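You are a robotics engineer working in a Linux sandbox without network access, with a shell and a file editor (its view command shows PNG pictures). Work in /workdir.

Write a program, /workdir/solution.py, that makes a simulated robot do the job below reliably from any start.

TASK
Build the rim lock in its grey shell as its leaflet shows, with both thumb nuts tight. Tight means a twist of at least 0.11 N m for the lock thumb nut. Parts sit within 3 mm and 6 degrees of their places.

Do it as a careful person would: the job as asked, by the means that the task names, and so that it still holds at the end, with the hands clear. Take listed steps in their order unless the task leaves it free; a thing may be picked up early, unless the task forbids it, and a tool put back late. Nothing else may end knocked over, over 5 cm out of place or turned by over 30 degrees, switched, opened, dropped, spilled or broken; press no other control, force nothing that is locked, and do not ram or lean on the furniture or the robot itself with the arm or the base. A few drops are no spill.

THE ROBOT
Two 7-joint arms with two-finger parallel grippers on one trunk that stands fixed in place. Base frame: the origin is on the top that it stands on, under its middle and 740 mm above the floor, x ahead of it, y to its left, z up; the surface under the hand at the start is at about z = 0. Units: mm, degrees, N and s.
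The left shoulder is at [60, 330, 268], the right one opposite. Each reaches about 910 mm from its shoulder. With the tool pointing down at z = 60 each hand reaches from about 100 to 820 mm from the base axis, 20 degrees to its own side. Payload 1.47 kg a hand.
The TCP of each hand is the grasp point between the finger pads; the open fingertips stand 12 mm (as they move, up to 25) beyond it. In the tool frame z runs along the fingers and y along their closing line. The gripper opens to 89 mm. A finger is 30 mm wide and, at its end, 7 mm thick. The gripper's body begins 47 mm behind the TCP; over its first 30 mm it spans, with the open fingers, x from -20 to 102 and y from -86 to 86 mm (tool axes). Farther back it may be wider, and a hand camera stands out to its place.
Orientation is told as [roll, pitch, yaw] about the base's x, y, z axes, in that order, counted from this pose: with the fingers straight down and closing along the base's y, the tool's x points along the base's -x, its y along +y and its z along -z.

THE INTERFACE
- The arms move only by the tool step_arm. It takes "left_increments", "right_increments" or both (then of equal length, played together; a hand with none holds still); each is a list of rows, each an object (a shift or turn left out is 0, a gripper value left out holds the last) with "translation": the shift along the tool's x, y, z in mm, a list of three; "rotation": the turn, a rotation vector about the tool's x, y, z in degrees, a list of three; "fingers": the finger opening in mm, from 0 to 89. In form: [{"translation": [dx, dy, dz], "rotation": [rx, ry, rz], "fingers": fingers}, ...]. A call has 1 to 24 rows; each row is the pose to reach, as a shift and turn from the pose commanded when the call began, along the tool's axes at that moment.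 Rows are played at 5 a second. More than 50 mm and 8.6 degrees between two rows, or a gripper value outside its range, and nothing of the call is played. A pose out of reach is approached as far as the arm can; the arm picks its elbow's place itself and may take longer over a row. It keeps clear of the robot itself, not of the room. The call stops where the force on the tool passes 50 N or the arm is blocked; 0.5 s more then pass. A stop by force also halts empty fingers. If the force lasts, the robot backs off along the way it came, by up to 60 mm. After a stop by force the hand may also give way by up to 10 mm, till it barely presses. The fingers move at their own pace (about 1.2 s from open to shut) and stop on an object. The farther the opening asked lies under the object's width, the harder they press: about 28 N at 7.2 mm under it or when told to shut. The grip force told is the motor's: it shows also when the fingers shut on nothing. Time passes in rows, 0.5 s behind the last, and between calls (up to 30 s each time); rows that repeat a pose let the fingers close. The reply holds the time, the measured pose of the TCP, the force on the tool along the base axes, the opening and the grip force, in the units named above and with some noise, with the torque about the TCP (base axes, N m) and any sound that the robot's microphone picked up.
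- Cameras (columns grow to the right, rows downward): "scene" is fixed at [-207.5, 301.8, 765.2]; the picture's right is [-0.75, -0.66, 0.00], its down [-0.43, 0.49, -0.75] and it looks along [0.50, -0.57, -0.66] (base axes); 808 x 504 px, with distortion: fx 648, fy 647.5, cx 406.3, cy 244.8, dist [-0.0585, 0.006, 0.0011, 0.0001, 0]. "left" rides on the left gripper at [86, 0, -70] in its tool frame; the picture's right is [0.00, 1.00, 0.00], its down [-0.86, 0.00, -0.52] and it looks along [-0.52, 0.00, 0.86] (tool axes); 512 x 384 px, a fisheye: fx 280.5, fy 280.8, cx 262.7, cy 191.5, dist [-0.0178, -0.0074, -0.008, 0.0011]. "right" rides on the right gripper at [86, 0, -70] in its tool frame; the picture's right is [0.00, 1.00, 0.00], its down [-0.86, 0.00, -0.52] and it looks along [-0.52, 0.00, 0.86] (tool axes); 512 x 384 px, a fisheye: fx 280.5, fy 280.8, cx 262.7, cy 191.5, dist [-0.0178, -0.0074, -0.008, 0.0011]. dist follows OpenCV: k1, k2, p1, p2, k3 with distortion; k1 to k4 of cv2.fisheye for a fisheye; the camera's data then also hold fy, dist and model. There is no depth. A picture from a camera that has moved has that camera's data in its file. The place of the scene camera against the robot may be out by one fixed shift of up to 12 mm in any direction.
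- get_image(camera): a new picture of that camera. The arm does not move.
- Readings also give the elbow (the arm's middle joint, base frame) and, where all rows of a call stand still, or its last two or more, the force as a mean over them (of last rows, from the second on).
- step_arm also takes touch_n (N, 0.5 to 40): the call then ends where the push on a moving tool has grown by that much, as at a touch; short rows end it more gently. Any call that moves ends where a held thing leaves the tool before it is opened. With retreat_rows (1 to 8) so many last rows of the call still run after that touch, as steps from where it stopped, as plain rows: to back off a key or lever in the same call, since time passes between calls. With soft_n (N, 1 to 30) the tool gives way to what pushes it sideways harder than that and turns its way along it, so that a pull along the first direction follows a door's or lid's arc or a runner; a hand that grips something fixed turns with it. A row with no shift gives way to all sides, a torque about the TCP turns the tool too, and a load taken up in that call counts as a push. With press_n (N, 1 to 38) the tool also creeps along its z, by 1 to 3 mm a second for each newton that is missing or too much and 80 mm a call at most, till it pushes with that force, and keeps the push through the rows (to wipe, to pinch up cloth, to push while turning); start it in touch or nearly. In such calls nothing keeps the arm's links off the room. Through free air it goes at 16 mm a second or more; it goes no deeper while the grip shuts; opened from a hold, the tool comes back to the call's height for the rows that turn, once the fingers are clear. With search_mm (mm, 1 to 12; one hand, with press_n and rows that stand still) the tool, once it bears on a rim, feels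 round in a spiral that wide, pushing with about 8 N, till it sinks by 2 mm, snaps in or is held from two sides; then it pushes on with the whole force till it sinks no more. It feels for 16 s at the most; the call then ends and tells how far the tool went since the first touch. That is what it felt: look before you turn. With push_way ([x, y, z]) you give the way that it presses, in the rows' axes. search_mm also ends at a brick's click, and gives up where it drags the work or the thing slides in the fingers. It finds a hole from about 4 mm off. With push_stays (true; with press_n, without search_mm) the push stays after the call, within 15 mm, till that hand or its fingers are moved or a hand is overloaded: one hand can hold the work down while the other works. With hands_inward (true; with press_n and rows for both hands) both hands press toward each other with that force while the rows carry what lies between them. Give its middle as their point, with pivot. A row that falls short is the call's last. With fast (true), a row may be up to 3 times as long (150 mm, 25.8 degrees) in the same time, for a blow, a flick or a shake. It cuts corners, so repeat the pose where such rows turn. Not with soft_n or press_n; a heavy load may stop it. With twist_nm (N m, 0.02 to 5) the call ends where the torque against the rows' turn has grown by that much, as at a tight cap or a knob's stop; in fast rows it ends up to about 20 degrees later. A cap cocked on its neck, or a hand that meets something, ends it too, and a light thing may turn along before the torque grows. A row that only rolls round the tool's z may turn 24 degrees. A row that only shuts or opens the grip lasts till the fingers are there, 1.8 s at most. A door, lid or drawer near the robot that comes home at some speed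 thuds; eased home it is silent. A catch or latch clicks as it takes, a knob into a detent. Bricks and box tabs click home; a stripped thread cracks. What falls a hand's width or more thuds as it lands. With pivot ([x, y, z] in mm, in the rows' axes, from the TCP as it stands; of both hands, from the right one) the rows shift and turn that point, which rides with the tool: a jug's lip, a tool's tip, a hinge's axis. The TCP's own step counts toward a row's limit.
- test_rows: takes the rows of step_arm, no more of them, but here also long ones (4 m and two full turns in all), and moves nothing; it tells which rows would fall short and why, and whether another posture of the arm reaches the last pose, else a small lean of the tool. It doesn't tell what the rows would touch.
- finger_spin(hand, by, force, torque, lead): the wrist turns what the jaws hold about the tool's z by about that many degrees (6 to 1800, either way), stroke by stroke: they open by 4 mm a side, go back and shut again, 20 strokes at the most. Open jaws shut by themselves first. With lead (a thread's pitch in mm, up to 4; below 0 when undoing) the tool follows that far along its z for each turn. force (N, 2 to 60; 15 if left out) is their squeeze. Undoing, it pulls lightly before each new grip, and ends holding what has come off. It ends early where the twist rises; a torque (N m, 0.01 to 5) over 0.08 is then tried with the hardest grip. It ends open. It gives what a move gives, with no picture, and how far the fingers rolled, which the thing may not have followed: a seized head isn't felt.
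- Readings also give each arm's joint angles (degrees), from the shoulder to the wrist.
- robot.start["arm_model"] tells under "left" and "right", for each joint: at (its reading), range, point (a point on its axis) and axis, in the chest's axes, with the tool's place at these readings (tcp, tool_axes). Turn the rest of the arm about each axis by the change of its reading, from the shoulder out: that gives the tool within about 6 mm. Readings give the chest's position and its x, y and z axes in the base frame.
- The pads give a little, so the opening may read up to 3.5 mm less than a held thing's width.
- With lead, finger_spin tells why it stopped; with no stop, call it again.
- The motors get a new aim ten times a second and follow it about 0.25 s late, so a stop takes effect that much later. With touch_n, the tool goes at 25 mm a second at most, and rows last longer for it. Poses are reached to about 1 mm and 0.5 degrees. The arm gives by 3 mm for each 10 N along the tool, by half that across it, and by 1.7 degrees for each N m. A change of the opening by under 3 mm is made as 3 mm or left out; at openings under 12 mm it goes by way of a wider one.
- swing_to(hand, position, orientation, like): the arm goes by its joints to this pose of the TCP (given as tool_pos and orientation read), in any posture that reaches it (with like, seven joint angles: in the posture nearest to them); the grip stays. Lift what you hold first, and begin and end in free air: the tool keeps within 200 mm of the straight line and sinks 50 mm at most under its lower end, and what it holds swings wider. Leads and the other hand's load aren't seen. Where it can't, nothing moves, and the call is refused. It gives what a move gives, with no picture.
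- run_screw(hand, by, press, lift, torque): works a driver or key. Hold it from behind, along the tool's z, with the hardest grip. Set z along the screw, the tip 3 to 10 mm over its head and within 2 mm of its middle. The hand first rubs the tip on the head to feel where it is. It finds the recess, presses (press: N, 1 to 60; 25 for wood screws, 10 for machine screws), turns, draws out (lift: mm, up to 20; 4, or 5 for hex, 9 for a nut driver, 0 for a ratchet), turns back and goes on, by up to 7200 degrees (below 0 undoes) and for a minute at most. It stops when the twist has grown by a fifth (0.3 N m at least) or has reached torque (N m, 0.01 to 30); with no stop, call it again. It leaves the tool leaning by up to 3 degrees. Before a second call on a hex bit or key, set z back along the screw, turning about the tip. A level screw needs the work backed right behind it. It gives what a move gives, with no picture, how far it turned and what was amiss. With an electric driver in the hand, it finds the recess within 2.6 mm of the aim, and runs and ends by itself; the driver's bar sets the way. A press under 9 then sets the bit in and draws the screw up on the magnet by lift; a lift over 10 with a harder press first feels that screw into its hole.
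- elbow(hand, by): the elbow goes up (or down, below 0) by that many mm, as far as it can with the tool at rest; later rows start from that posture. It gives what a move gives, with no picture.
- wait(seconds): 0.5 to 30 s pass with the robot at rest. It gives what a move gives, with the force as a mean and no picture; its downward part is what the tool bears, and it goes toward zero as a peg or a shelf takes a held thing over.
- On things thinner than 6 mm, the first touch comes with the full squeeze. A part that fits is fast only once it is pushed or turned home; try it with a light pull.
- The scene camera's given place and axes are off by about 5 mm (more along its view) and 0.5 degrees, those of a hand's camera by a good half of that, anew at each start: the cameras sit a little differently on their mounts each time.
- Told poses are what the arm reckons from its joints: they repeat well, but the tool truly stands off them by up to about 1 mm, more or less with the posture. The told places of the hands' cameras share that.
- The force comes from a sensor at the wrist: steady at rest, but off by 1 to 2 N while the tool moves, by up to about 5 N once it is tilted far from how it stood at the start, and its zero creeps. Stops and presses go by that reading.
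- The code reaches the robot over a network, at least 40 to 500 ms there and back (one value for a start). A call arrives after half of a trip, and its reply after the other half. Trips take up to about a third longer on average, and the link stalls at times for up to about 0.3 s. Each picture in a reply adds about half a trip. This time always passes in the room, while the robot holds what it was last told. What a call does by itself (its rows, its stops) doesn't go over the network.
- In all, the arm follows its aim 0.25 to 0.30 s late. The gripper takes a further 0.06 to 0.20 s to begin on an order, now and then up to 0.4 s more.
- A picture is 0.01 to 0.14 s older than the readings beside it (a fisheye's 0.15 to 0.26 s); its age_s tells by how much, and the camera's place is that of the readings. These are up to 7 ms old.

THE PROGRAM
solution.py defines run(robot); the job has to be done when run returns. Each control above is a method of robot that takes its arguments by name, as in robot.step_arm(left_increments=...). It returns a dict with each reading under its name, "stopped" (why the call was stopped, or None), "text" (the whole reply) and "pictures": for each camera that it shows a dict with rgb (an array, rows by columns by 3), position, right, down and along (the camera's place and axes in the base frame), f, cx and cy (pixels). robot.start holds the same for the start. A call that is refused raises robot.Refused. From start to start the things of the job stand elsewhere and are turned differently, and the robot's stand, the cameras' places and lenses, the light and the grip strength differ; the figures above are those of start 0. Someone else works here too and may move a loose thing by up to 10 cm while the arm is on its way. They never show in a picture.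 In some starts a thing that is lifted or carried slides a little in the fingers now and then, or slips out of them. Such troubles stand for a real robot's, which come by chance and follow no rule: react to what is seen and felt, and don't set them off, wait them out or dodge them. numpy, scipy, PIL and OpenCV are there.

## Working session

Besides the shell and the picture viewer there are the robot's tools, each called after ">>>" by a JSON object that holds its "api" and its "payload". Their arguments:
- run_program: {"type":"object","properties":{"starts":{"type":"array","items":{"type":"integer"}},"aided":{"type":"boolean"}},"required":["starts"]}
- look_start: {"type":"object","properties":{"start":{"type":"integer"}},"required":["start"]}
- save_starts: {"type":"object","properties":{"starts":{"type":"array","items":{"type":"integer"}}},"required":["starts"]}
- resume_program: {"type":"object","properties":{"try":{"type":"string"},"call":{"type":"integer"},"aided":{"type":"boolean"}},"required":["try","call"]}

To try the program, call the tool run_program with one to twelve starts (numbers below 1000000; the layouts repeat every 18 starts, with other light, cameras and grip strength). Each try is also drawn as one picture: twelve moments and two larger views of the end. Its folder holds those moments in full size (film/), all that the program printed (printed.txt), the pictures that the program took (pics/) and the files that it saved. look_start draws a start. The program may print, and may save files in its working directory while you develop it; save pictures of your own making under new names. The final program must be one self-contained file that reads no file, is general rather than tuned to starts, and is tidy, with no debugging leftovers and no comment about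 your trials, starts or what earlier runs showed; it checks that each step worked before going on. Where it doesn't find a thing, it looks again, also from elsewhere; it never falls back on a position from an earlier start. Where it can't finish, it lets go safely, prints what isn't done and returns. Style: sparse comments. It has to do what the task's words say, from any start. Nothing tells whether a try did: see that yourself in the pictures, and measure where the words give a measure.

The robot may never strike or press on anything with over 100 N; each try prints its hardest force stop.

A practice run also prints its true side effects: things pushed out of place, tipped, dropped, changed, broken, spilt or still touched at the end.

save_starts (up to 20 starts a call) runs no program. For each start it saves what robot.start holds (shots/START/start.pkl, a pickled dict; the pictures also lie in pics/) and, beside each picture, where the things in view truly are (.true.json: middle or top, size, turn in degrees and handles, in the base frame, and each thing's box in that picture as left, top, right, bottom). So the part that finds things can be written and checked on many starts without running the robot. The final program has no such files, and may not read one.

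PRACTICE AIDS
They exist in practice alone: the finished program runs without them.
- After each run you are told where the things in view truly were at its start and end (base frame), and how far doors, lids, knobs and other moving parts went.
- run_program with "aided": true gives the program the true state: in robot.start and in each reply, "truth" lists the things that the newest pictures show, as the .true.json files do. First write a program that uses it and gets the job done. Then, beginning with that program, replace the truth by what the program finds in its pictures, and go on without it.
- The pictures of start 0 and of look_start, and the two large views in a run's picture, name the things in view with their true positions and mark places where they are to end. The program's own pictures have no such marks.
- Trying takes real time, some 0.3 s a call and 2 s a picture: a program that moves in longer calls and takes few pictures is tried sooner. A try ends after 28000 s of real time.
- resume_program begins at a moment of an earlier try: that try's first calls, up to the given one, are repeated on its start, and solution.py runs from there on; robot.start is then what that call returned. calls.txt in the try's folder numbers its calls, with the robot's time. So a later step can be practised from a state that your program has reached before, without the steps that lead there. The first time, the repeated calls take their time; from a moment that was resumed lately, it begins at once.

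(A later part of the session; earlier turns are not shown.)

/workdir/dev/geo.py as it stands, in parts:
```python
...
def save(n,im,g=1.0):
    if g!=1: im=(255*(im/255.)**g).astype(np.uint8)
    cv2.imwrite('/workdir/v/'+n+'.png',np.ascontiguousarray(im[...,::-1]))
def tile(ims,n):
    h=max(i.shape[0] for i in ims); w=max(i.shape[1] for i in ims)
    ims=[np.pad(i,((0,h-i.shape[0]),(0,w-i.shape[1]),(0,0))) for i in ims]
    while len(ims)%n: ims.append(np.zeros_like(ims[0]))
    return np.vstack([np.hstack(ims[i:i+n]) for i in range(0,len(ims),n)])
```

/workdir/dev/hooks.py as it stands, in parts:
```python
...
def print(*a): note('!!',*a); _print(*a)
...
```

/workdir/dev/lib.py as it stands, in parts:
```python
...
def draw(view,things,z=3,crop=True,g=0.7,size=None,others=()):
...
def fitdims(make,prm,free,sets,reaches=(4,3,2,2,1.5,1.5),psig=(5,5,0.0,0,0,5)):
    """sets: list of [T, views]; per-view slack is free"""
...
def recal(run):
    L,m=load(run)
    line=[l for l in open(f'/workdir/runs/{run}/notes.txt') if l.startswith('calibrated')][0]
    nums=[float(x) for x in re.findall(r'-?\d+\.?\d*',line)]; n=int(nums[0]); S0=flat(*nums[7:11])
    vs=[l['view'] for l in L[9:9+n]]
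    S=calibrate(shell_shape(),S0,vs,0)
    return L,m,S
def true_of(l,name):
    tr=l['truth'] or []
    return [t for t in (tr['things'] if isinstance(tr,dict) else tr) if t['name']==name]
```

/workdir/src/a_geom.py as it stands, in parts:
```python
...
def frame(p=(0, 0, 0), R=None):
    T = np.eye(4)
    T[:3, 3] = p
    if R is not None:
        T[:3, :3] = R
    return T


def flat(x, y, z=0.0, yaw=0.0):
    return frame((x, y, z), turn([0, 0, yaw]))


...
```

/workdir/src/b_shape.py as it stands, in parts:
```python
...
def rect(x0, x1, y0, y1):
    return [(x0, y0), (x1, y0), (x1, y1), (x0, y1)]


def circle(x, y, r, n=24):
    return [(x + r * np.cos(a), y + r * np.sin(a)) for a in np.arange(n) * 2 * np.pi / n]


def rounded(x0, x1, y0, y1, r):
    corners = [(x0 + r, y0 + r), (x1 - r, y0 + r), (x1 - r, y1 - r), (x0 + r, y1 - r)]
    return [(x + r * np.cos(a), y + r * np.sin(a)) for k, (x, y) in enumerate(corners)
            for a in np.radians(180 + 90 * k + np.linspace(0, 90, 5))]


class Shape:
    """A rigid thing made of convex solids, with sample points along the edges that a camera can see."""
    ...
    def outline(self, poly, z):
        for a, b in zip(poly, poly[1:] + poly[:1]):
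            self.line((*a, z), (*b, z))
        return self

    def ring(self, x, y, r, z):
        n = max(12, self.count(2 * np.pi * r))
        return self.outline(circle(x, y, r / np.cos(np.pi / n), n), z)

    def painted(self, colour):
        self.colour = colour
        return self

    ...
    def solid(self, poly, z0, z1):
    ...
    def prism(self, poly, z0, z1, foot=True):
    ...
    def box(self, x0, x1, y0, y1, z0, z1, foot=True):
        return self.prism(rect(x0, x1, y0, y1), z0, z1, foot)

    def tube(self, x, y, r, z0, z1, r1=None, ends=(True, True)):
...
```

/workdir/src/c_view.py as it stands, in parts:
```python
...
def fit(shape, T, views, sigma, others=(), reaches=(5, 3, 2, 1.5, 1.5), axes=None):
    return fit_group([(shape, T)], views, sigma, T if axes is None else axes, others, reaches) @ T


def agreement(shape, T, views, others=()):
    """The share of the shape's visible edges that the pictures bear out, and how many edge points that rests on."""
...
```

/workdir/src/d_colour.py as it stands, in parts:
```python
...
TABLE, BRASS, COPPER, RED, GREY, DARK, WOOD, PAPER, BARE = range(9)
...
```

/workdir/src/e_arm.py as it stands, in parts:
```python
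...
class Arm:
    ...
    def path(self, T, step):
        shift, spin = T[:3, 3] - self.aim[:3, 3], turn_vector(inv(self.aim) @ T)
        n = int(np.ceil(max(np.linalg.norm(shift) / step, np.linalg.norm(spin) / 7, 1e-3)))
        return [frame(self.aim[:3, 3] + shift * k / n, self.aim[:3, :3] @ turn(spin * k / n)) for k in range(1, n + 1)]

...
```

```bash
cd /workdir; cut -c1-200 runs/017_start3/notes.txt | grep -v "^    shell"
```

```text
floor 0.67 (0.74 -1.63 1.24 -0.27 0.32 -0.12)
calibrated 11 (0.74 -1.32 0.67 -0.27 0.32 -0.12) (350.09 -250.09 22.24) -90.06 (0.83 8732)
spotted () missing
== dead bolt 86.00 20
  recognise ((1.78 263.63 81.49 0.38) (0.32 206.72 -19.84 0.44))
  plan (0 0) cost 2.20 opening 49.00 seat True
  pick 1.73 [#22 true [264.0, 81.0, 9.0] yaw -143.0 tilt 0 | est [263.5  81.4   8.6] -143.2]
  width 38.80
  gripped (0.40 0.29 0.00 0.00 0.00 -0.08) 0.83 [#23 d [ 1.2 -0.4  0.4] dyaw 0 tilt 0/0.0]
    in hand 0 0.69 0.80 (0.37 0.03 -0.13 -0.10 -1.15 -0.16) False [#24 d [0.9 0.9 0.1] dyaw 0 tilt 0/0.0]
    in hand 0 0.72 0.81 (0.29 0.01 -0.09 -0.17 -1.29 -0.14) False [#25 d [ 0.5  0.6 -0.1] dyaw -0 tilt 0/0.1]
    in hand 0 0.72 0.82 (0.27 0.02 -0.07 -0.18 -1.30 -0.14) False [#26 d [ 0.5  0.7 -0.3] dyaw 0 tilt 0/0.4]
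  down (0 0 0) 19.92 (0.20 0.56) (0.80 0.30 -0.80)
  down (0 0 0) 0.42 (-0.40 -0.14) (0.50 0.50 -1.50)
  check (-0.42 0.24 0.40 0.45 -0.47 0.21) 1.56 (0.73 560) [#28 true [322.0, -219.0, 31.0] yaw -90.0 tilt 0 | est [ 322.3 -219.1   30.9] -89.8]
== brass lever 172.70 29
  recognise ((1.70 316.48 -28.83 16.35) (0.92 313.99 -47.69 16.33))
  plan (90 0) cost 1.01 opening 34.30 seat True
  pick 1.76 [#31 true [316.0, -29.0, 18.0] yaw -98.0 tilt 0 | est [316.5 -28.8  17.8] -97.7]
  floor True -0.00
  width 24.00
  gripped (0.07 -0.04 -0.00 0.00 0.00 -0.05) 0.67 [#32 d [-0.2  0.   0. ] dyaw -0 tilt 0/0.0]
    in hand 0 0.80 0.82 (-0.14 -0.03 0.18 -0.01 -0.60 -0.04) False [#33 d [ 0.2 -0.2 -0.8] dyaw -0 tilt 0/0.2]
    in hand 0 0.80 0.82 (0.10 -0.04 -0.09 -0.01 -0.28 -0.11) False [#34 d [ 0.2  0.5 -0.6] dyaw 0 tilt 0/0.1]
    in hand 0 0.80 0.82 (0.14 -0.04 -0.12 -0.00 -0.26 -0.12) False [#35 d [ 0.3  0.5 -0.5] dyaw -0 tilt 0/0.1]
  down (0 0 0) 9.14 (-0.67 -0.49) (-0.50 0.00 0.80)
  check (-0.09 -0.53 0.53 0.18 -0.17 0.09) 1.63 (0.80 337) [#37 true [321.0, -243.0, 27.0] yaw -88.0 tilt 0 | est [ 320.8 -242.9   27.3] -88.0]
== black lever 227.80 38
  recognise ((1.34 259.77 -34.57 15.97) (0.80 255.03 -33.25 0.27))
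  plan (90 0) cost 1.05 opening 34.30 seat True
  pick 0.93 [#40 true [260.0, -35.0, 18.0] yaw -83.0 tilt 0 | est [259.8 -34.6  17.5] -83.5]
  floor True 0.63
  width 24.00
  gripped (0.22 0.61 0.00 0.00 0.00 -0.05) 0.72 [#41 d [-0.3 -0.1 -0.1] dyaw -0 tilt 0/0.0]
    in hand 0 0.65 0.68 (-0.40 -0.04 0.41 -0.02 -0.05 -0.06) False [#42 d [ 0.3  0.5 -0.7] dyaw 0 tilt 0/0.1]
    in hand 0 0.67 0.68 (-0.28 0.01 0.36 -0.01 -0.07 -0.11) False [#43 d [-0.4  0.4 -1.2] dyaw 0 tilt 0/0.0]
    in hand 0 0.67 0.68 (-0.30 0.01 0.36 -0.00 -0.10 -0.09) False [#44 d [ 0.   0.4 -0.9] dyaw 0 tilt 0/0.0]
  down (0 0 0) 6.24 (0.01 0.34) (0.70 0.10 0.60)
  check (-0.19 0.32 0.09 0.04 0.26 0.02) 0.84 (0.63 301) [#46 true [322.0, -243.0, 30.0] yaw -90.0 tilt 0 | est [ 322.4 -242.8   29.8] -90.0]
== copper lever 284.40 47
  recognise ((1.72 214.97 -29.89 16.26) (0.81 208.70 -29.76 0.00))
  plan (90 0) cost 0.93 opening 34.30 seat True
  pick 1.78 [#49 true [215.0, -30.0, 18.0] yaw -90.0 tilt 0 | est [215.  -29.9  17.8] -90.1]
  floor True 0.16
  width 24.00
  gripped (0.26 0.13 0.00 0.00 0.00 0.00) 0.78 [#50 d [-0.1  0.2  0.1] dyaw 0 tilt 0/0.0]
    in hand 0 0.81 0.83 (0.12 -0.03 -0.14 -0.02 -0.22 -0.02) False [#51 d [-0.3 -0.1 -0.4] dyaw 0 tilt 0/0.1]
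    in hand 0 0.83 0.84 (0.29 -0.03 -0.33 -0.01 -0.05 -0.06) False [#52 d [-0.7  0.5 -0.3] dyaw -0 tilt 0/0.1]
    in hand 0 0.83 0.85 (0.28 -0.04 -0.32 -0.01 -0.04 -0.07) False [#53 d [-0.2 -0.  -0.5] dyaw 0 tilt 1/0.4]
  down (0 0 0) 2.87 (-0.14 -0.05) (0.20 0.10 0.80)
  check (-0.56 0.17 0.17 -0.04 -0.04 -0.51) 1.50 (0.87 345) [#55 true [322.0, -243.0, 33.0] yaw -90.0 tilt 0 | est [ 321.9 -242.4   32.9] -89.7]
== latch bolt 339.20 56
  recognise ((1.62 123.05 -183.49 0.56) (0.57 41.46 -189.09 0.21))
  plan (270 -32) cost 9.79 opening 18.20 seat True
  pick 1.71 [#58 true [123.0, -188.0, 9.0] yaw -1.0 tilt 0 | est [ 122.8 -187.5    8.6] -0.5]
  floor True 0.27
  width 8.00
  gripped (0.91 -0.14 -0.00 -0.00 -0.00 -0.43) 0.64 [#59 d [ 0.1 -0.5  0.4] dyaw -0 tilt 0/0.0]
    in hand 0 0.62 0.67 (-0.16 0.03 -0.37 -0.00 -0.24 0.02) False [#60 d [-0.  -0.7 -0.5] dyaw 0 tilt 0/0.3]
    in hand 0 0.62 0.67 (-0.33 0.02 -0.09 -0.07 -0.36 -0.02) False [#61 d [-0.6 -0.6  0.2] dyaw 0 tilt 0/0.2]
    in hand 0 0.57 0.63 (-0.25 0.09 -0.22 -0.13 -0.31 -0.12) False [#62 d [-0.5 -0.2 -0.8] dyaw 0 tilt 0/0.2]
  down (0 0 0) 20.53 (-10.84 -0.48) (0.70 -0.20 0.30)
  down (0 0 0) 19.83 (-10.64 0.01) (0.60 -0.20 -1.20)
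    in hand 0 0.55 0.65 (-0.27 -0.15 -0.38 0.18 -1.70 0.03) True [#63 d [-0.4 -0.4 -0.1] dyaw 0 tilt 1/1.8]
  down (0.00 0.80 0) 6.29 (-3.45 0.33) (0.60 0.30 0.60)
  down (0.00 0.80 0) 6.29 (-3.28 0.33) (0.70 -0.20 0.80)
  down (0.00 -0.80 0) 5.99 (-3.82 -0.48) (2.30 0.40 -1.30)
  down (0.00 -0.80 0) 1.19 (-0.45 -0.12) (3.50 -0.20 -1.50)
  check (0.04 -0.66 0.32 0.15 0.41 0.04) 1.40 (0.65 537) [#65 true [378.0, -223.0, 31.0] yaw -90.0 tilt 0 | est [ 378.5 -223.3   30.5] -90.0]
== latch spring 412.50 66
  recognise ((1.57 188.75 -586.07 0.33) (0.82 197.00 -557.19 0.28))
  plan (90 0) cost 1.46 opening 19.70 seat True
  pick 1.64 [#68 true [189.0, -586.0, 5.0] yaw 72.0 tilt 0 | est [ 188.7 -586.1    5.2] 72.4]
  floor True 0.11
  width 10.00
  gripped (0.17 -0.62 -0.00 0.00 0.00 1.58) 0.69 [#69 d [-0.3  0.2 -0.3] dyaw -2 tilt 0/0.0]
    in hand 0 0.72 0.78 (-0.14 -0.02 -0.07 0.01 0.35 -0.01) False [#70 d [-1.1 -0.6  0.1] dyaw -2 tilt 0/0.3]
    in hand 0 0.67 0.77 (-0.43 0.05 0.04 -0.01 0.72 0.02) False [#71 d [-0.3  0.2 -0.4] dyaw -1 tilt 0/0.4]
  down (0 0 0) 1.36 (-0.13 0.43) (0.60 0.20 1.00)
  check (-0.05 -0.02 0.24 -0.07 0.02 -1.46) 1.42 (0.78 130) [#73 true [383.0, -306.0, 27.0] yaw -91.0 tilt 0 | est [ 383.1 -305.9   27.3] -91.5]
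== follower 466.60 74
  recognise ((1.38 470.93 -166.16 0.22) (0.60 342.59 -32.92 0.25))
  plan (0 0) cost 2.21 opening 28.30 seat True
  pick 1.46 [#76 true [466.0, -162.0, 10.0] yaw 49.0 tilt 0 | est [ 466.  -161.9   10.1] 49.7]
  floor True 0.05
  width 18.00
  gripped (0.29 -0.08 -0.00 0.00 0.00 0.11) 0.82 [#77 d [-0.2  0.1 -0.1] dyaw -1 tilt 0/0.0]
    in hand 0 0.84 0.87 (0.03 0.07 -0.09 -0.01 0.13 0.09) False [#78 d [ 0.3  0.1 -0.6] dyaw -1 tilt 0/0.5]
    in hand 0 0.80 0.83 (-0.04 0.06 -0.05 0.00 -0.15 0.08) False [#79 d [ 0.   0.1 -0.1] dyaw -0 tilt 0/0.2]
    in hand 0 0.77 0.79 (0.03 0.06 -0.03 0.00 0.37 0.09) False [#80 d [-0.1  0.2  0.2] dyaw -0 tilt 0/0.2]
  down (0 0 0) -0.19 (-0.06 -0.04) (0.30 0.20 0.20)
  check (-0.07 0.51 0.09 0.06 -0.12 -1.52) 1.08 (0.83 170) [#82 true [361.0, -262.0, 32.0] yaw -91.0 tilt 0 | est [ 361.1 -262.2   32.2] -91.6]
== cover 525.00 83
  recognise ((1.61 382.24 -520.16 11.41) (0.52 367.76 -488.38 5.75))
  plan (18 0) cost 1.94 opening 42.20 seat True
  pick 1.69 [#85 true [382.0, -521.0, 19.0] yaw -29.0 tilt 7 | est [ 382.2 -521.2   19.4] -29.1]
  floor True -0.16
  width 31.20
  gripped (0.03 0.31 0.00 -0.16 -0.09 0.35) 0.77 [#86 d [-0.4  0.5 -0.3] dyaw -0 tilt 7/7.1]
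    in hand 0 0.18 0.28 (2.95 0.09 1.86 0.03 1.27 -0.07) True [#87 d [-3.7 -1.6 -6.6] dyaw 2 tilt 2/1.1]
    in hand 6 0.34 0.44 (0.30 -0.01 6.06 0.27 -0.93 -0.59) True [#87 d [-0.9 -0.8 -2.4] dyaw 2 tilt 2/1.1]
    in hand 0 0.42 0.47 (-0.83 0.18 0.86 -0.13 -0.34 -0.41) False [#88 d [-2.  -0.2 -2.4] dyaw 2 tilt 1/0.4]
  down (0 0 0) 15.01 (-0.03 0.46) (0.80 0.60 -3.90)
  down (0 0 0) 14.51 (0.19 0.42) (0.60 0.20 -3.00)
    in hand 0 0.46 0.56 (-0.63 0.07 0.65 0.42 0.15 -1.11) True [#89 d [-0.8 -0.6 -1. ] dyaw 1 tilt 0/0.3]
  down (0.00 0.80 0) 3.45 (-0.20 0.19) (0.70 0.40 -3.70)
  down (0.00 0.80 0) 1.05 (-0.29 0.04) (0.30 0.00 -3.40)
  check (0.45 0.05 0.22 0.11 -0.12 0.60) 1.73 (0.86 518) [#91 true [350.0, -250.0, 50.0] yaw -89.0 tilt 0 | est [ 350.1 -250.5   50.5] -89.5]
== first thumb nut 594.50 92
  recognise ((1.69 224.88 -258.09 0.05) (0.82 226.55 -344.04 0.10))
  plan (300 -12) cost 18.00 opening 29.30 seat False
  pick 1.62 [#94 true [225.0, -258.0, 7.0] yaw 22.0 tilt 0 | est [ 224.9 -258.1    7. ] 0.0]
  floor True 0.60
  width 18.80
  gripped (0.37 0.28 0.00 0.00 0.00 -0.00) 0.66 [#95 d [ 0.4  0.5 -0. ] dyaw 22 tilt 0/0.0]
    in hand 0 0.68 0.72 (0.15 0.08 -0.37 0.00 -0.34 0.00) False [#96 d [ 0.6  0.2 -0.4] dyaw 22 tilt 0/0.0]
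  put down (138.00 40.00) 0.11
  recognise ((1.71 138.28 40.24 0.18) (0.44 205.32 -37.52 0.25))
  plan (345 0) cost 0.01 opening 29.30 seat True
  pick 1.73 [#99 true [138.0, 40.0, 7.0] yaw 81.0 tilt 0 | est [138.3  40.2   7.2] 0.0]
  floor True -0.05
  width 18.80
  gripped (0.33 -0.00 0.00 0.00 0.00 -0.00) 0.71 [#100 d [-0.   0.1 -0.2] dyaw 81 tilt 0/0.0]
!! stopped on the way; trying again
  recognise ((1.69 138.33 38.47 0.05) (0.46 228.94 -36.87 0.24))
  plan (345 0) cost 0.01 opening 29.30 seat True
  pick 1.75 [#103 true [139.0, 38.0, 7.0] yaw 87.0 tilt 0 | est [138.3  38.5   7.1] 0.0]
  floor True 0.56
  width 18.40
  gripped (-0.02 0.09 0.00 0.00 0.00 -0.00) 0.73 [#104 d [ 0.4 -0.5 -0.5] dyaw 87 tilt 0/0.0]
    in hand 0 0.80 0.82 (0.36 0.02 -0.30 0.00 0.87 0.00) False [#105 d [-0.3 -0.2 -0.6] dyaw 87 tilt 0/0.2]
    in hand 0 0.79 0.82 (0.43 0.01 -0.36 0.00 0.87 0.00) False [#106 d [ 0.1 -0.2 -0.5] dyaw 87 tilt 1/0.5]
  down (0 0 0) 5.77 (-0.16 0.25) (0.60 0.50 0.80)
{'stopped': None, 'time_s': 773.3, 'fingers rolled': 1090.0, 'strokes': 7} (1.21 -0.28 3.07)
{'stopped': None, 'time_s': 833.7, 'fingers rolled': 900.0, 'strokes': 6} (1.61 -0.18 -0.03)
{'stopped': 'the twist at the wrist rose to the torque asked for', 'time_s': 866.2, 'fingers rolled': 146.0, 'strokes': 4} (1.11 0.02 -0.43)
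  check (0.04 0.10 0.55 0.11 -0.48 0.00) 1.60 (0.87 170) [#108 true [353.0, -210.0, 52.0] yaw 27.0 tilt 0 | est [ 353.2 -209.9   52.6] -60.1]
== second thumb nut 879.30 109
  recognise ((1.76 226.87 -343.94 0.06) (0.28 353.30 -438.95 0.28))
  plan (270 -12) cost 18.00 opening 29.30 seat False
  pick 1.68 [#111 true [227.0, -344.0, 7.0] yaw 120.0 tilt 0 | est [ 226.9 -343.9    7.1] 0.0]
  floor True 0.39
  width 17.60
  gripped (0.43 -0.49 -0.00 0.00 -0.00 -0.00) 0.61 [#112 d [ 0.9  0.3 -0.2] dyaw 111 tilt 0/0.0]
    in hand 0 0.63 0.68 (0.22 -0.13 -0.33 -0.01 0.57 -0.00) False [#113 d [ 0.6  0.6 -0.2] dyaw 112 tilt 0/0.0]
  put down (318.00 -608.00) -0.25
  recognise ((1.71 318.70 -608.16 0.17) (0.36 358.63 -505.16 0.24))
  plan (225 0) cost 0.00 opening 29.30 seat True
  pick 1.70 [#116 true [319.0, -608.0, 7.0] yaw 71.0 tilt 0 | est [ 318.7 -608.2    7.2] 0.0]
  floor True 0.22
  width 17.60
  gripped (0.35 -0.69 0.00 0.00 0.00 0.00) 0.69 [#117 d [-0.   0.2 -0.5] dyaw 67 tilt 0/0.0]
    in hand 0 0.76 0.83 (0.39 -0.06 -0.47 0.01 1.14 -0.00) False [#118 d [-0.1  0.4 -0.1] dyaw 67 tilt 0/0.1]
    in hand 0 0.73 0.80 (0.35 -0.06 -0.46 0.00 1.21 -0.00) False [#119 d [-0.3  0.2 -0.8] dyaw 67 tilt 0/0.4]
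    in hand 0 0.76 0.83 (0.42 -0.06 -0.51 0.01 1.13 -0.00) False [#120 d [-0.3  0.4 -0.7] dyaw 67 tilt 0/0.1]
  down (0 0 0) 5.34 (-0.55 -0.06) (0.40 0.10 0.20)
{'stopped': None, 'time_s': 1024.1, 'fingers rolled': 1090.0, 'strokes': 7} (-0.03 -0.08 2.24)
{'stopped': None, 'time_s': 1084.2, 'fingers rolled': 900.0, 'strokes': 6} (-0.33 0.02 -0.66)
{'stopped': 'the twist at the wrist rose to the torque asked for', 'time_s': 1108.5, 'fingers rolled': 146.0, 'strokes': 3} (-0.43 -0.08 -0.96)
  check (0.04 0.04 0.03 -0.28 0.32 -0.00) 1.68 (0.88 170) [#122 true [322.0, -308.0, 52.0] yaw 103.0 tilt 0 | est [ 322.  -308.1   52.1] 44.9]
== knob 1121.60 123
  recognise ((1.64 459.95 -384.87 0.60) (0.09 427.61 -299.74 0.10))
  plan (210 0) cost 0.13 opening 56.80 seat True
  pick 1.73 [#125 true [460.0, -385.0, 38.0] yaw -147.0 tilt 0 | est [ 460.  -384.9   38.1] 28.4]
  width 46.40
  gripped (0.36 0.16 0.00 0.00 0.00 3.99) 0.61 [#126 d [ 0.1 -0.3 -0.1] dyaw -179 tilt 0/0.0]
    in hand 0 0.70 0.73 (0.25 0.17 -0.18 -0.19 0.53 0.02) False [#127 d [ 0.4 -0.4 -1.2] dyaw -179 tilt 0/0.2]
    in hand 0 0.71 0.74 (0.12 0.12 -0.11 -0.13 0.35 0.02) False [#128 d [ 0.1 -0.6 -0.7] dyaw -179 tilt 0/0.2]
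    in hand 0 0.71 0.76 (0.14 0.12 -0.12 -0.14 0.36 0.02) False [#129 d [ 0.4 -0.2 -1.2] dyaw -180 tilt 0/0.2]
  down (0 0 0) -0.37 (-0.01 0.14) (0.30 -0.10 0.00)
  check (0.37 0.07 -0.23 0.01 -0.43 -0.01) 1.68 (0.79 258) [#131 true [354.0, -262.0, 64.0] yaw -91.0 tilt 0 | est [ 354.5 -261.9   64.1] 88.4]
```

```bash
cd /workdir && head -c 1500 runs/017_start3/calls.txt; echo; grep -n -i "stop\|left the\|slip\|thud" runs/017_start3/calls.txt | cut -c1-200 | sort -t' ' -k4 | awk '{print}' | grep -v -i touch | head; echo ==== 0; cut -c1-190 runs/017_start0/notes.txt | grep -v "^    shell" | sed -n '/== latch bolt/,/== latch spring/p' | head -48; echo ==== 1;  cut -c1-190 runs/017_start1/notes.txt | grep -v "^    shell" | sed -n '/== follower/,$p'
```

```text
1 1.1 s step_arm
2 1.9 s step_arm
3 5.3 s swing_to
4 8.8 s swing_to
5 9.9 s wait
6 10.0 s get_image
7 11.8 s swing_to
8 12.8 s wait
9 12.9 s get_image
10 14.7 s swing_to
11 15.8 s wait
12 15.8 s get_image
13 17.5 s swing_to
14 18.6 s wait
15 18.7 s get_image
16 20.5 s swing_to
17 21.6 s wait
18 21.7 s get_image
19 23.9 s swing_to
20 25.0 s wait
21 25.1 s get_image
22 26.6 s swing_to
23 27.7 s wait
24 27.8 s get_image
25 30.0 s swing_to
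26 31.1 s wait
27 31.2 s get_image
28 32.8 s swing_to
29 33.9 s wait
30 34.0 s get_image
31 40.4 s swing_to
32 43.1 s swing_to
33 44.2 s wait
34 44.3 s get_image
35 45.9 s swing_to
36 47.0 s wait
37 47.1 s get_image
38 49.8 s swing_to
39 51.0 s wait
40 51.1 s get_image
41 52.8 s swing_to
42 53.9 s wait
43 54.0 s get_image
44 55.6 s swing_to
45 56.7 s wait
46 56.8 s get_image
47 58.4 s swing_to
48 59.5 s wait
49 59.6 s get_image
50 61.9 s swing_to
51 63.0 s wait
52 63.1 s get_image
53 64.5 s swing_to
54 65.6 s wait
55 65.7 s get_image
56 67.2 s swing_to
57 68.3 s wait
58 68.4 s get_image
59 70.5 s swing_to
60 71.6 s wait
61 71.7 s get_image
62 73.3 s swing_to
63 74.4 s wait
64 74.5 s get_image
65 77.6 s step_arm
66 78.8 s swing_to
67 82.4 s step_arm
68 84.2 s step_arm
69 86.0 s step_arm
70 118.7 s swing_to
71 119.8 s wait
72 119.8 s get_image
73 125.2 s swing_to
74 126.2 s wait
75 126.3 s get_image
76 129.0 s swing_to
77 130.2 s wait
78 130.3 s get_image
79 132.1 s step_arm
80 133.5 s step_arm
81 136.3 s step_arm
82 137.4 s step_arm
83 139.4 s s
==== 0
== latch bolt 347.60 55
  recognise ((1.57 382.74 98.73 0.75) (0.48 466.20 108.04 0.13))
  plan (90 0) cost 1.13 opening 18.20 seat True
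  pick 1.58 [#57 true [383.0, 102.0, 9.0] yaw -177.0 tilt 0 | est [382.7 102.8   8.7] -176.8]
  floor True -0.56
  width 8.10
  gripped (0.55 0.49 -0.00 0.00 0.00 -0.19) 0.68 [#58 d [ 0.8 -0.4  0.7] dyaw -0 tilt 0/0.0]
    in hand 0 0.55 0.65 (0.57 0.32 -1.56 0.00 0.28 -0.05) True [#59 d [ 0.2 -0.7 -1.3] dyaw 1 tilt 0/0.2]
    in hand 0 0.73 0.74 (0.25 0.02 -1.11 -0.13 0.71 -0.06) False [#60 d [ 0.1 -0.2 -1.7] dyaw 0 tilt 0/0.4]
  down (0 0 0) 2.12 (0.23 0.25) (0.50 -1.10 0.20)
  down (0 0 0) 1.82 (0.03 -0.05) (0.80 -0.90 -0.20)
    in hand 0 0.68 0.69 (0.32 0.01 -0.45 0.01 0.04 -0.01) False [#61 d [ 0.2 -0.4 -1.3] dyaw 0 tilt 0/0.3]
  down (0.00 0.80 0) 1.72 (-0.17 -0.15) (0.10 -0.70 -0.70)
  down (0.00 0.80 0) 1.62 (-0.17 -0.25) (0.90 -0.80 -0.80)
  down (0.00 -0.80 0) 1.82 (-0.17 0.25) (2.80 -0.40 -2.30)
  down (0.00 -0.80 0) 1.72 (0.53 0.15) (1.90 -0.80 -0.30)
    in hand 0 0.68 0.70 (0.10 0.08 -0.94 -0.06 0.88 -0.06) False [#62 d [ 0.5 -0.5 -1.5] dyaw 0 tilt 0/0.1]
  down (0.80 0.00 0) 1.52 (0.13 -0.24) (0.10 -0.80 1.50)
  down (0.80 0.00 0) 1.52 (0.33 0.06) (0.40 -0.60 0.40)
  down (-0.80 0.00 0) 1.72 (-0.17 0.25) (1.00 -0.60 -0.20)
  down (-0.80 0.00 0) 1.62 (-0.07 0.35) (1.30 -0.50 -0.80)
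    in hand 0 0.63 0.68 (0.18 0.02 -1.15 -0.06 0.84 -0.03) False [#63 d [ 0.5 -0.5 -1.5] dyaw 0 tilt 0/0.1]
  down (0.00 1.50 0) 3.12 (-0.27 -0.95) (0.30 -0.50 -1.70)
  down (0.00 1.50 0) 1.52 (0.04 -1.05) (0.90 -0.50 -0.50)
  down (0.00 -1.50 0) 3.52 (0.72 0.75) (4.80 -0.40 -3.00)
  down (0.00 -1.50 0) 2.82 (-0.18 0.95) (4.80 -0.80 -2.70)
    in hand 0 0.66 0.68 (0.06 0.02 -0.25 0.00 0.18 0.08) False [#64 d [-0.4 -0.  -1. ] dyaw 0 tilt 0/0.1]
  down (1.50 0.00 0) 1.62 (-0.67 -0.44) (3.40 0.30 -1.60)
  down (1.50 0.00 0) 1.62 (-0.87 -0.54) (3.50 0.50 -1.40)
  down (-1.50 0.00 0) 1.42 (0.43 -0.05) (1.50 -0.40 0.10)
  down (-1.50 0.00 0) 1.32 (0.53 -0.05) (0.90 -0.80 0.00)
!! the latch bolt does not go in; trying again
    in hand 0 0.67 0.73 (0.12 -0.01 -1.17 -0.09 0.78 0.01) False [#65 d [ 0.1 -0.8 -1.4] dyaw -0 tilt 0/0.2]
  put down (159.95 129.10) 1.66
  recognise ((1.62 160.23 128.94 0.19) (0.42 159.45 214.37 0.13))
  plan (90 0) cost 0.76 opening 18.20 seat True
  pick 1.64 [#68 true [157.0, 130.0, 9.0] yaw -100.0 tilt 0 | est [156.3 129.8   8.2] -99.6]
  floor True 0.09
  width 8.10
  gripped (0.23 0.09 0.00 0.00 0.00 0.04) 0.63 [#69 d [0.6 0.6 0.7] dyaw -0 tilt 0/0.0]
    in hand 0 0.57 0.67 (0.64 0.02 -1.86 -0.06 0.68 0.19) True [#70 d [ 0.3 -0.7 -0.7] dyaw 0 tilt 0/0.6]
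    in hand 0 0.69 0.77 (0.29 0.01 -0.96 -0.11 0.41 -0.04) False [#71 d [ 0.2 -0.1 -1. ] dyaw 0 tilt 1/0.3]
  down (0 0 0) 2.21 (0.11 0.63) (0.60 -0.80 -0.50)
  down (0 0 0) 2.11 (0.31 0.53) (0.70 -0.80 -0.90)
    in hand 0 0.65 0.66 (0.11 -0.02 -0.84 -0.07 0.20 0.01) False [#72 d [-0.4 -0.4 -1.1] dyaw 0 tilt 1/0.2]
  down (0.00 0.80 0) 3.61 (-0.20 -0.38) (0.00 -0.40 -2.30)
  down (0.00 0.80 0) 2.21 (-0.19 -0.37) (-0.10 -0.70 -1.00)
  down (0.00 -0.80 0) 2.61 (0.00 0.43) (3.00 -0.30 -2.50)
==== 1
== follower 558.30 74
  recognise ((1.39 152.27 -60.81 0.06) (0.20 189.26 -136.50 -0.18))
  plan (-15 0) cost 11.34 opening 36.45 seat True
  pick 1.36 [#76 true [149.0, -65.0, 10.0] yaw 146.0 tilt 0 | est [148.8 -66.3   9.9] 147.5]
  floor True -0.03
  width 17.60
  gripped (0.17 0.19 -0.00 0.00 0.00 0.15) 0.33 [#77 d [ 1.  -0.5  0. ] dyaw 13 tilt 0/0.0]
    in hand 0 0.42 0.46 (-0.18 0.13 -0.08 0.02 -0.55 -0.02) False [#78 d [0.9 1.7 0.4] dyaw 14 tilt 0/0.1]
    in hand 0 0.44 0.46 (-0.19 0.01 0.01 0.03 -0.33 -0.04) False [#79 d [1.4 1.9 0.5] dyaw 13 tilt 0/0.2]
  down (0 0 0) 1.97 (0.05 0.15) (0.10 0.10 -0.10)
  down (0 0 0) -0.13 (0.14 -0.45) (-0.20 0.10 0.00)
  check (0.24 -0.22 0.23 -0.48 -0.15 11.65) 1.06 (0.79 172) [#81 true [360.0, -261.0, 32.0] yaw -76.0 tilt 0 | est [ 359.5 -261.6   31.9] -78.3]
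== cover 627.50 82
  recognise ((1.68 375.90 -500.07 11.95))
  plan (18 0) cost 0.53 opening 42.20 seat True
  pick 1.71 [#84 true [377.0, -500.0, 20.0] yaw -79.0 tilt 0 | est [ 375.9 -500.1   20. ] -79.1]
  floor True 0.18
  width 31.30
  gripped (-0.10 0.06 0.00 -0.00 -0.10 0.11) 0.81 [#85 d [ 1.3  0.2 -0.3] dyaw -0 tilt 0/0.2]
    in hand 0 0.42 0.46 (-0.50 0.06 0.33 0.01 0.45 -0.35) False [#86 d [ 0.2  0.2 -0.4] dyaw 2 tilt 1/0.3]
    in hand 0 0.41 0.46 (-0.16 0.04 0.12 0.02 0.39 -0.27) False [#87 d [ 0.1  0.2 -1.5] dyaw 3 tilt 1/0.4]
    in hand 0 0.41 0.44 (0.00 0.00 0.01 -0.00 0.40 -0.30) False [#88 d [-0.1  0.  -0.7] dyaw 2 tilt 1/0.3]
  down (0 0 0) 14.08 (0.49 -0.02) (0.20 -0.30 -3.10)
  down (0 0 0) 13.58 (-0.09 -0.20) (0.00 -0.20 -4.30)
    in hand 0 0.37 0.47 (-0.10 -0.03 -0.09 0.76 -0.99 -0.88) True [#89 d [ 0.3  0.8 -0.5] dyaw 1 tilt 1/1.4]
  down (0.00 0.80 0) 1.98 (-0.35 -0.06) (0.20 0.10 -4.30)
  down (0.00 0.80 0) 1.68 (-0.46 -0.09) (0.20 -0.20 -2.70)
  down (0.00 -0.80 0) 3.58 (-0.05 0.47) (2.60 0.10 -4.10)
  down (0.00 -0.80 0) 2.38 (0.26 0.03) (3.10 -1.30 -3.40)
    in hand 0 0.43 0.53 (1.58 -0.03 0.15 -0.18 1.49 0.21) True [#90 d [-0.1 -0.6 -2.3] dyaw 0 tilt 2/1.5]
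    in hand 3 0.67 0.77 (0.45 0.30 2.18 -1.21 0.45 0.14) True [#90 d [ 0.8  0.1 -0.1] dyaw 0 tilt 2/1.4]
  down (0.80 0.00 0) 1.70 (0.04 -0.51) (0.00 1.40 -4.20)
  down (0.80 0.00 0) 1.00 (0.31 -0.42) (-0.10 0.90 -3.20)
  check (0.10 -0.25 0.18 -0.08 -0.11 0.85) 1.76 (0.86 519) [#92 true [350.0, -250.0, 50.0] yaw -89.0 tilt 0 | est [ 349.1 -250.8   50. ] -89.1]
== first thumb nut 720.80 93
  recognise ((1.67 118.30 -217.87 -0.08) (0.18 21.45 -284.74 -0.17))
  plan (345 -22) cost 20.51 opening 29.30 seat False
  pick 1.68 [#95 true [119.0, -217.0, 7.0] yaw -146.0 tilt 0 | est [ 118.3 -217.9    6.9] 0.0]
  floor True 0.47
  width 10.70
!! the first thumb nut is not between the fingers; trying again
  recognise ((1.72 102.31 -120.23 -0.17) (0.22 197.98 -135.47 -0.16))
!! no clear way; trying again
!! no clear way; trying again
!! no clear way; trying again
!! no clear way; trying again
!! no clear way; trying again
!! no clear way; trying again
!! no clear way; trying again
!! Not done: the first thumb nut is not in its place.
```

```bash
cd /workdir && cut -c1-190 runs/017_start2/notes.txt | grep -v "^    shell" | sed -n '1,22p;/== latch bolt/,$p'
```

```text
floor -0.19 (0.83 -1.05 -8.64 -0.36 -0.05 -0.16)
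calibrated 11 (0.83 -1.14 -8.47 -0.36 -0.05 -0.16) (349.30 -250.60 21.64) -89.77 (0.81 8872)
spotted () missing
== dead bolt 94.40 20
  recognise ((1.67 462.58 -217.07 0.08) (0.56 410.39 -203.46 -0.34))
  plan (195 0) cost 11.20 opening 57.88 seat True
  pick 1.76 [#22 true [463.0, -216.0, 9.0] yaw 107.0 tilt 0 | est [ 462.5 -216.9    8.3] 107.2]
!! the fingers met something above the dead bolt; trying again
  recognise ((1.68 461.28 -215.25 0.14) (0.45 509.99 -238.09 -0.36))
  plan (90 0) cost 16.11 opening 37.80 seat False
  pick 1.74 [#25 true [462.0, -214.0, 9.0] yaw 107.0 tilt 0 | est [ 461.2 -215.1    8.4] 107.8]
  floor True -0.26
  width 27.90
  gripped (-0.16 0.57 -0.00 0.00 0.00 0.25) 0.79 [#26 d [1.7 0.4 0.6] dyaw -0 tilt 0/0.0]
    in hand 0 0.80 0.81 (-0.27 0.01 0.36 -0.00 -0.17 0.06) False [#27 d [1.  0.8 0.3] dyaw -0 tilt 0/0.0]
  put down (444.15 40.00) 0.33
  recognise ((1.69 444.76 40.22 -0.13) (0.37 331.01 -21.49 -0.14))
  plan (0 0) cost 2.84 opening 49.00 seat True
  pick 1.69 [#30 true [445.0, 41.0, 9.0] yaw 180.0 tilt 0 | est [444.6  40.2   8.1] 179.8]
  width 38.70
  gripped (0.45 0.46 0.00 0.00 0.00 0.20) 0.83 [#31 d [1.1 0.7 0.9] dyaw -0 tilt 0/0.0]
    in hand 0 0.72 0.80 (0.24 0.08 -0.14 -0.11 -1.45 -0.12) False [#32 d [0.5 1.  0. ] dyaw -0 tilt 0/0.3]
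== latch bolt 460.50 64
  recognise ((1.51 208.97 117.31 -0.13) (0.57 286.58 79.54 -0.40))
  plan (90 0) cost 2.43 opening 18.20 seat True
  pick 1.68 [#66 true [211.0, 122.0, 9.0] yaw 147.0 tilt 0 | est [211.4 120.6   7.9] 146.8]
  floor True 0.03
  width 8.10
  gripped (0.38 0.00 -0.00 0.00 0.00 0.41) 0.81 [#67 d [0.3 0.1 0.9] dyaw -0 tilt 0/0.0]
    in hand 0 0.61 0.69 (0.68 0.04 -1.31 -0.05 0.76 0.17) False [#68 d [0.4 1.5 0.2] dyaw -0 tilt 0/0.1]
    in hand 0 0.61 0.68 (0.54 0.06 -1.22 -0.02 0.36 0.15) False [#69 d [0.7 1.1 0.3] dyaw -0 tilt 0/0.1]
    in hand 0 0.60 0.68 (0.58 0.06 -1.29 -0.03 0.40 0.18) False [#70 d [0.  1.  0.8] dyaw -0 tilt 0/0.1]
  down (0 0 0) 0.96 (-0.30 0.03) (-0.10 -0.10 -0.70)
  check (-0.56 0.30 1.87 0.12 0.89 0.05) 1.35 (0.60 566) [#72 true [379.0, -223.0, 31.0] yaw -90.0 tilt 0 | est [ 378.5 -223.1   31.5] -89.7]
== latch spring 529.10 73
  recognise ((1.59 217.51 -297.19 -0.25) (0.84 247.39 -301.57 -0.31))
  plan (270 -22) cost 8.91 opening 14.70 seat True
  pick 1.51 [#75 true [218.0, -297.0, 5.0] yaw 170.0 tilt 0 | est [ 217.5 -297.2    4.6] -10.0]
  floor True 0.31
  width 8.70
  gripped (-0.01 0.19 -0.00 -0.00 0.00 -0.65) 0.58 [#76 d [0.6 0.3 0.2] dyaw -179 tilt 0/0.0]
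    in hand 0 0.63 0.74 (0.01 0.01 0.45 0.00 2.34 -0.00) False [#77 d [0.6 0.8 0.3] dyaw -179 tilt 0/0.4]
    in hand 0 0.44 0.63 (0.00 0.07 0.38 0.00 2.65 0.02) False [#78 d [0.7 0.7 0.1] dyaw -180 tilt 0/0.3]
    in hand 0 0.45 0.62 (0.09 0.04 0.34 -0.00 2.53 0.01) False [#79 d [ 0.2  0.4 -0.4] dyaw -179 tilt 0/0.3]
  down (0 0 0) 6.44 (-2.30 0.50) (-0.10 0.00 0.30)
  down (0 0 0) 6.24 (-2.14 0.70) (-0.40 0.00 0.30)
    in hand 0 0.46 0.68 (-0.73 0.21 0.01 -0.00 -1.06 0.08) False [#80 d [0.5 0.6 0.5] dyaw 180 tilt 1/0.1]
  down (0.00 0.80 0) 5.74 (-1.29 0.11) (-0.20 0.30 0.90)
  down (0.00 0.80 0) 3.04 (0.08 0.32) (-1.70 3.40 0.60)
  down (0.00 -0.80 0) 5.54 (-0.75 -0.58) (-0.60 1.10 0.40)
  down (0.00 -0.80 0) 2.94 (0.31 -0.48) (-0.60 0.20 0.20)
    in hand 0 0.34 0.51 (0.37 0.18 0.18 -0.01 1.72 0.07) False [#81 d [ 1.1  0.9 -0. ] dyaw 180 tilt 1/0.2]
    in hand 2 0.39 0.49 (0.69 0.17 0.23 -0.01 7.03 0.07) True [#81 d [ 1.  -0.6 -0.2] dyaw 180 tilt 1/7.2]
    in hand 4 0.49 0.59 (-0.20 0.05 -0.13 0.01 16.16 0.01) True [#81 d [ 1.1 -1.2 -1.9] dyaw 180 tilt 1/16.4]
  down (0.80 0.00 0) 6.14 (-3.62 0.22) (-0.70 -0.10 0.20)
  down (0.80 0.00 0) 6.14 (-3.62 0.22) (-0.60 -0.40 0.10)
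  down (-0.80 0.00 0) 7.14 (-3.29 0.43) (-0.50 0.00 -0.40)
  down (-0.80 0.00 0) 6.24 (-2.58 0.43) (-0.30 -0.40 0.10)
    in hand 0 0.32 0.40 (-0.08 0.05 -0.09 0.00 -4.38 0.02) False [#82 d [ 0.8 -1.5 -0.5] dyaw -180 tilt 17/0.1]
    in hand 2 0.52 0.62 (-0.51 0.01 -0.24 0.00 6.42 0.00) True [#82 d [ 0.8 -2.2 -1.6] dyaw -180 tilt 17/6.5]
    in hand 4 0.65 0.75 (-1.08 0.00 -0.34 0.01 13.90 -0.01) True [#82 d [ 0.8 -2.7 -2.8] dyaw -180 tilt 17/14.0]
  down (0.00 1.50 0) 17.79 (-14.51 2.96) (-1.20 -1.70 5.20)
  down (0.00 1.50 0) 17.79 (-14.57 3.06) (-0.70 -3.70 7.00)
  down (0.00 -1.50 0) 23.99 (-18.96 1.37) (-1.10 -2.40 4.70)
  down (0.00 -1.50 0) 23.69 (-18.78 1.57) (-0.80 -2.20 1.70)
    in hand 0 0.18 0.53 (-0.69 -0.00 -0.06 -0.00 -0.35 0.00) False [#83 d [ 0.3 -0.1 -3.2] dyaw 180 tilt 21/2.4]
    in hand 2 0.28 0.38 (-1.10 0.00 -0.18 -0.00 2.16 0.00) True [#83 d [ 0.3  0.2 -4.4] dyaw 180 tilt 21/4.5]
    in hand 3 0.44 0.54 (0.27 -0.00 0.06 0.00 -6.38 -0.00) True [#83 d [ 0.3  0.6 -2.5] dyaw 180 tilt 21/4.0]
    in hand 6 0.52 0.62 (-1.01 -0.00 2.93 0.01 0.30 -0.01) True [#83 d [ 0.3  2.7 -2.1] dyaw 180 tilt 21/2.7]
    in hand 11 0.58 0.68 (1.61 -0.00 -0.50 0.01 0.45 -0.01) True [#83 d [ 0.3 -1.6 -2.4] dyaw 180 tilt 21/2.8]
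    in hand 23 0.65 0.75 (-3.16 -0.00 -0.05 -0.00 -5.34 0.00) True [#83 d [ 0.3  2.6 -5.3] dyaw 180 tilt 21/3.0]
  down (1.50 0.00 0) 21.13 (-15.49 -0.02) (-0.50 -0.50 -0.20)
  down (1.50 0.00 0) 20.23 (-15.18 0.27) (-0.50 -2.30 1.30)
  down (-1.50 0.00 0) 20.23 (-14.85 1.07) (-0.50 -1.00 0.30)
  down (-1.50 0.00 0) 20.03 (-14.49 1.07) (0.10 -0.10 -0.90)
!! the latch spring does not go in; trying again
    in hand 0 0.74 0.74 (-0.01 0.00 -0.06 0.00 0.00 -0.00) False [#84 d [ 0.3  2.9 -5.7] dyaw 180 tilt 18/0.3]
  put down (426.00 -86.00) 10.47
  put down (408.00 -32.00) 10.37
  put down (138.00 40.00) 10.37
!! Not done: there is no room for the latch spring.
```

```bash
cd /workdir && cat > dev/u5.py <<'E'
import sys; sys.path.insert(0,'/workdir/dev')
from lib import *
def latch(x0,xb,x1,hw,h,rw,rb,rh,x2,x3,fy,fb,fh):
    shape = Shape(BRASS).prism([(x0, -hw), (x1, -hw), (x1, hw), (xb, hw)], 0, h)
    return shape.box(x1, x3, -rw, rw, rb, rh).box(x2, x3, fy, -rw, fb, fh)
def lever(l,w,hx,hr,a0,a1,b0,b1,c0,c1,d0,d1,t):
    shape = Shape(0).prism(rounded(-l, l, -w, w, 5.2), 0, t)
    for hole in (circle(hx, 0, hr, 12), rect(a0,a1,b0,b1), rect(c0,c1,d0,d1)): shape.outline(hole, t)
    return shape
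def lv(o,i): return dict(l=33.2,w=12.15,hx=23.1,hr=3.3,a0=-24,a1=-14.2,b0=o[0],b1=o[1],c0=-4.8,c1=2.8,d0=i[0],d1=i[1],t=3)
def spring(a,b,w,h): return Shape(RED, 1.5).box(-b, -a, -w, w, 0, h).box(a, b, -w, w, 0, h).painted(None).solid(rect(-a, a, -3, 3), 2, 8)
def nut(r,z0,z1,hr): return Shape(BRASS, 1.5).tube(0, 0, r, z0, z1).solid(circle(0, 0, 6, 8), 0, 4.8).ring(0, 0, hr, z1)
J={'latch bolt':('latch bolt',latch,dict(x0=-62.4,xb=-50.5,x1=-32.5,hw=8.9,h=16,rw=4.1,rb=0,rh=11.2,x2=54.6,x3=62,fy=-17,fb=0,fh=11.2),0),
 'brass lever':('brass lock lever',lever,lv((-2.9, 5), (-2.7, 6.9)),16),'black lever':('black lock lever',lever,lv((-3.5, 2.7), (-5.1, 3.8)),16),'copper lever':('copper lock lever',lever,lv((-2.9, 3.4), (-4.3, 5.2)),16),
 'latch spring':('latch spring',spring,dict(a=13.2,b=16.9,w=4.85,h=9.7),0),'first thumb nut':('lock thumb nut',nut,dict(r=9.65,z0=4.8,z1=14,hr=2.5),0)}
runs=[recal(f'017_start{k}') for k in range(4)]
ims=[]
for name,(tn,make,prm,z) in J.items():
    sets=[]
    for L,m,S in runs:
        idx=[i for i,l in enumerate(L) if l['tag']==name][:4]
        if len(idx)<4: continue
        t=min(true_of(L[idx[2]],tn),key=lambda t:np.linalg.norm(t['centre']-L[idx[2]]['p']))
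        if not sets: print(t)
        vs=[L[i]['view'] for i in idx[:3]]; sh=make(**prm); v=sh.vertices; c=(v.min(0)+v.max(0))/2*(1,1,0)
        T=max((fit(sh,flat(t['centre'][0],t['centre'][1],S[2,3]-22+z,t['yaw']+a)@frame(-c),vs,(3,3,0,0,0,3)) for a in (0,180)),key=lambda T:agreement(sh,T,vs)[0])
        sets.append([T,vs])
    b=[round(agreement(make(**prm),T,vs)[0],2) for T,vs in sets]
    p=fitdims(make,prm,list(prm),sets)
    print(name,np.array(b),np.array([agreement(make(**p),T,vs)[0] for T,vs in sets]))
    if name=='latch bolt': ims=[draw(v,[(make(**p),T)],size=600) for T,vs in sets[:3] for v in vs[1:]]
save('a',tile(ims,3))
E
python dev/u5.py
```

```text
{'name': 'latch bolt', 'centre': [383.0, 102.0, 9.0], 'size': [124.0, 26.0, 17.0], 'yaw': -177.0, 'tilt': 0, 'foot_top_z': [0.0, 17.0]}
{'x0': -62.08, 'xb': -50.39, 'x1': -32.28, 'hw': 8.88, 'h': 16.39, 'rw': 4.05, 'rb': 0.8, 'rh': 11.64, 'x2': 54.11, 'x3': 61.84, 'fy': -16.84, 'fb': 0.6, 'fh': 11.66}
latch bolt [0.67 0.74 0.69 0.78] [0.74 0.83 0.74 0.83]
{'name': 'brass lock lever', 'centre': [311.0, -31.0, 18.0], 'size': [66.0, 24.0, 3.0], 'yaw': -94.0, 'tilt': 0, 'foot_top_z': [16.0, 19.0]}
{'l': 33.26, 'w': 12.21, 'hx': 23.03, 'hr': 3.15, 'a0': -23.84, 'a1': -14.3, 'b0': -2.87, 'b1': 4.87, 'c0': -4.64, 'c1': 2.56, 'd0': -2.6, 'd1': 6.59, 't': 3.04}
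brass lever [0.76 0.75 0.76 0.78] [0.79 0.82 0.82 0.81]
{'name': 'black lock lever', 'centre': [267.0, -28.0, 18.0], 'size': [66.0, 24.0, 3.0], 'yaw': -93.0, 'tilt': 0, 'foot_top_z': [16.0, 19.0]}
{'l': 33.02, 'w': 12.03, 'hx': 23.15, 'hr': 3.56, 'a0': -24.01, 'a1': -14.16, 'b0': -3.73, 'b1': 3.09, 'c0': -4.75, 'c1': 2.83, 'd0': -5.63, 'd1': 3.85, 't': 2.85}
black lever [0.7  0.74 0.76 0.77] [0.77 0.79 0.79 0.81]
{'name': 'copper lock lever', 'centre': [215.0, -30.0, 18.0], 'size': [66.0, 24.0, 3.0], 'yaw': -90.0, 'tilt': 0, 'foot_top_z': [16.0, 19.0]}
{'l': 33.16, 'w': 12.15, 'hx': 23.09, 'hr': 3.33, 'a0': -23.94, 'a1': -14.26, 'b0': -2.95, 'b1': 3.37, 'c0': -4.65, 'c1': 2.68, 'd0': -4.25, 'd1': 5.19, 't': 2.99}
copper lever [0.75 0.76 0.75 0.82] [0.77 0.79 0.8  0.82]
{'name': 'latch spring', 'centre': [240.0, -199.0, 5.0], 'size': [34.0, 10.0, 10.0], 'yaw': -176.0, 'tilt': 0, 'foot_top_z': [0.0, 10.0]}
{'a': 13.25, 'b': 16.81, 'w': 4.78, 'h': 9.52}
latch spring [0.75 0.77 0.72 0.8 ] [0.77 0.84 0.77 0.82]
{'name': 'lock thumb nut', 'centre': [242.0, -303.0, 7.0], 'size': [19.0, 19.0, 14.0], 'yaw': -34.0, 'tilt': 0, 'foot_top_z': [0.0, 14.0]}
{'r': 9.69, 'z0': 4.7, 'z1': 14.1, 'hr': 2.17}
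first thumb nut [0.77 0.82 0.81] [0.83 0.89 0.84]
```

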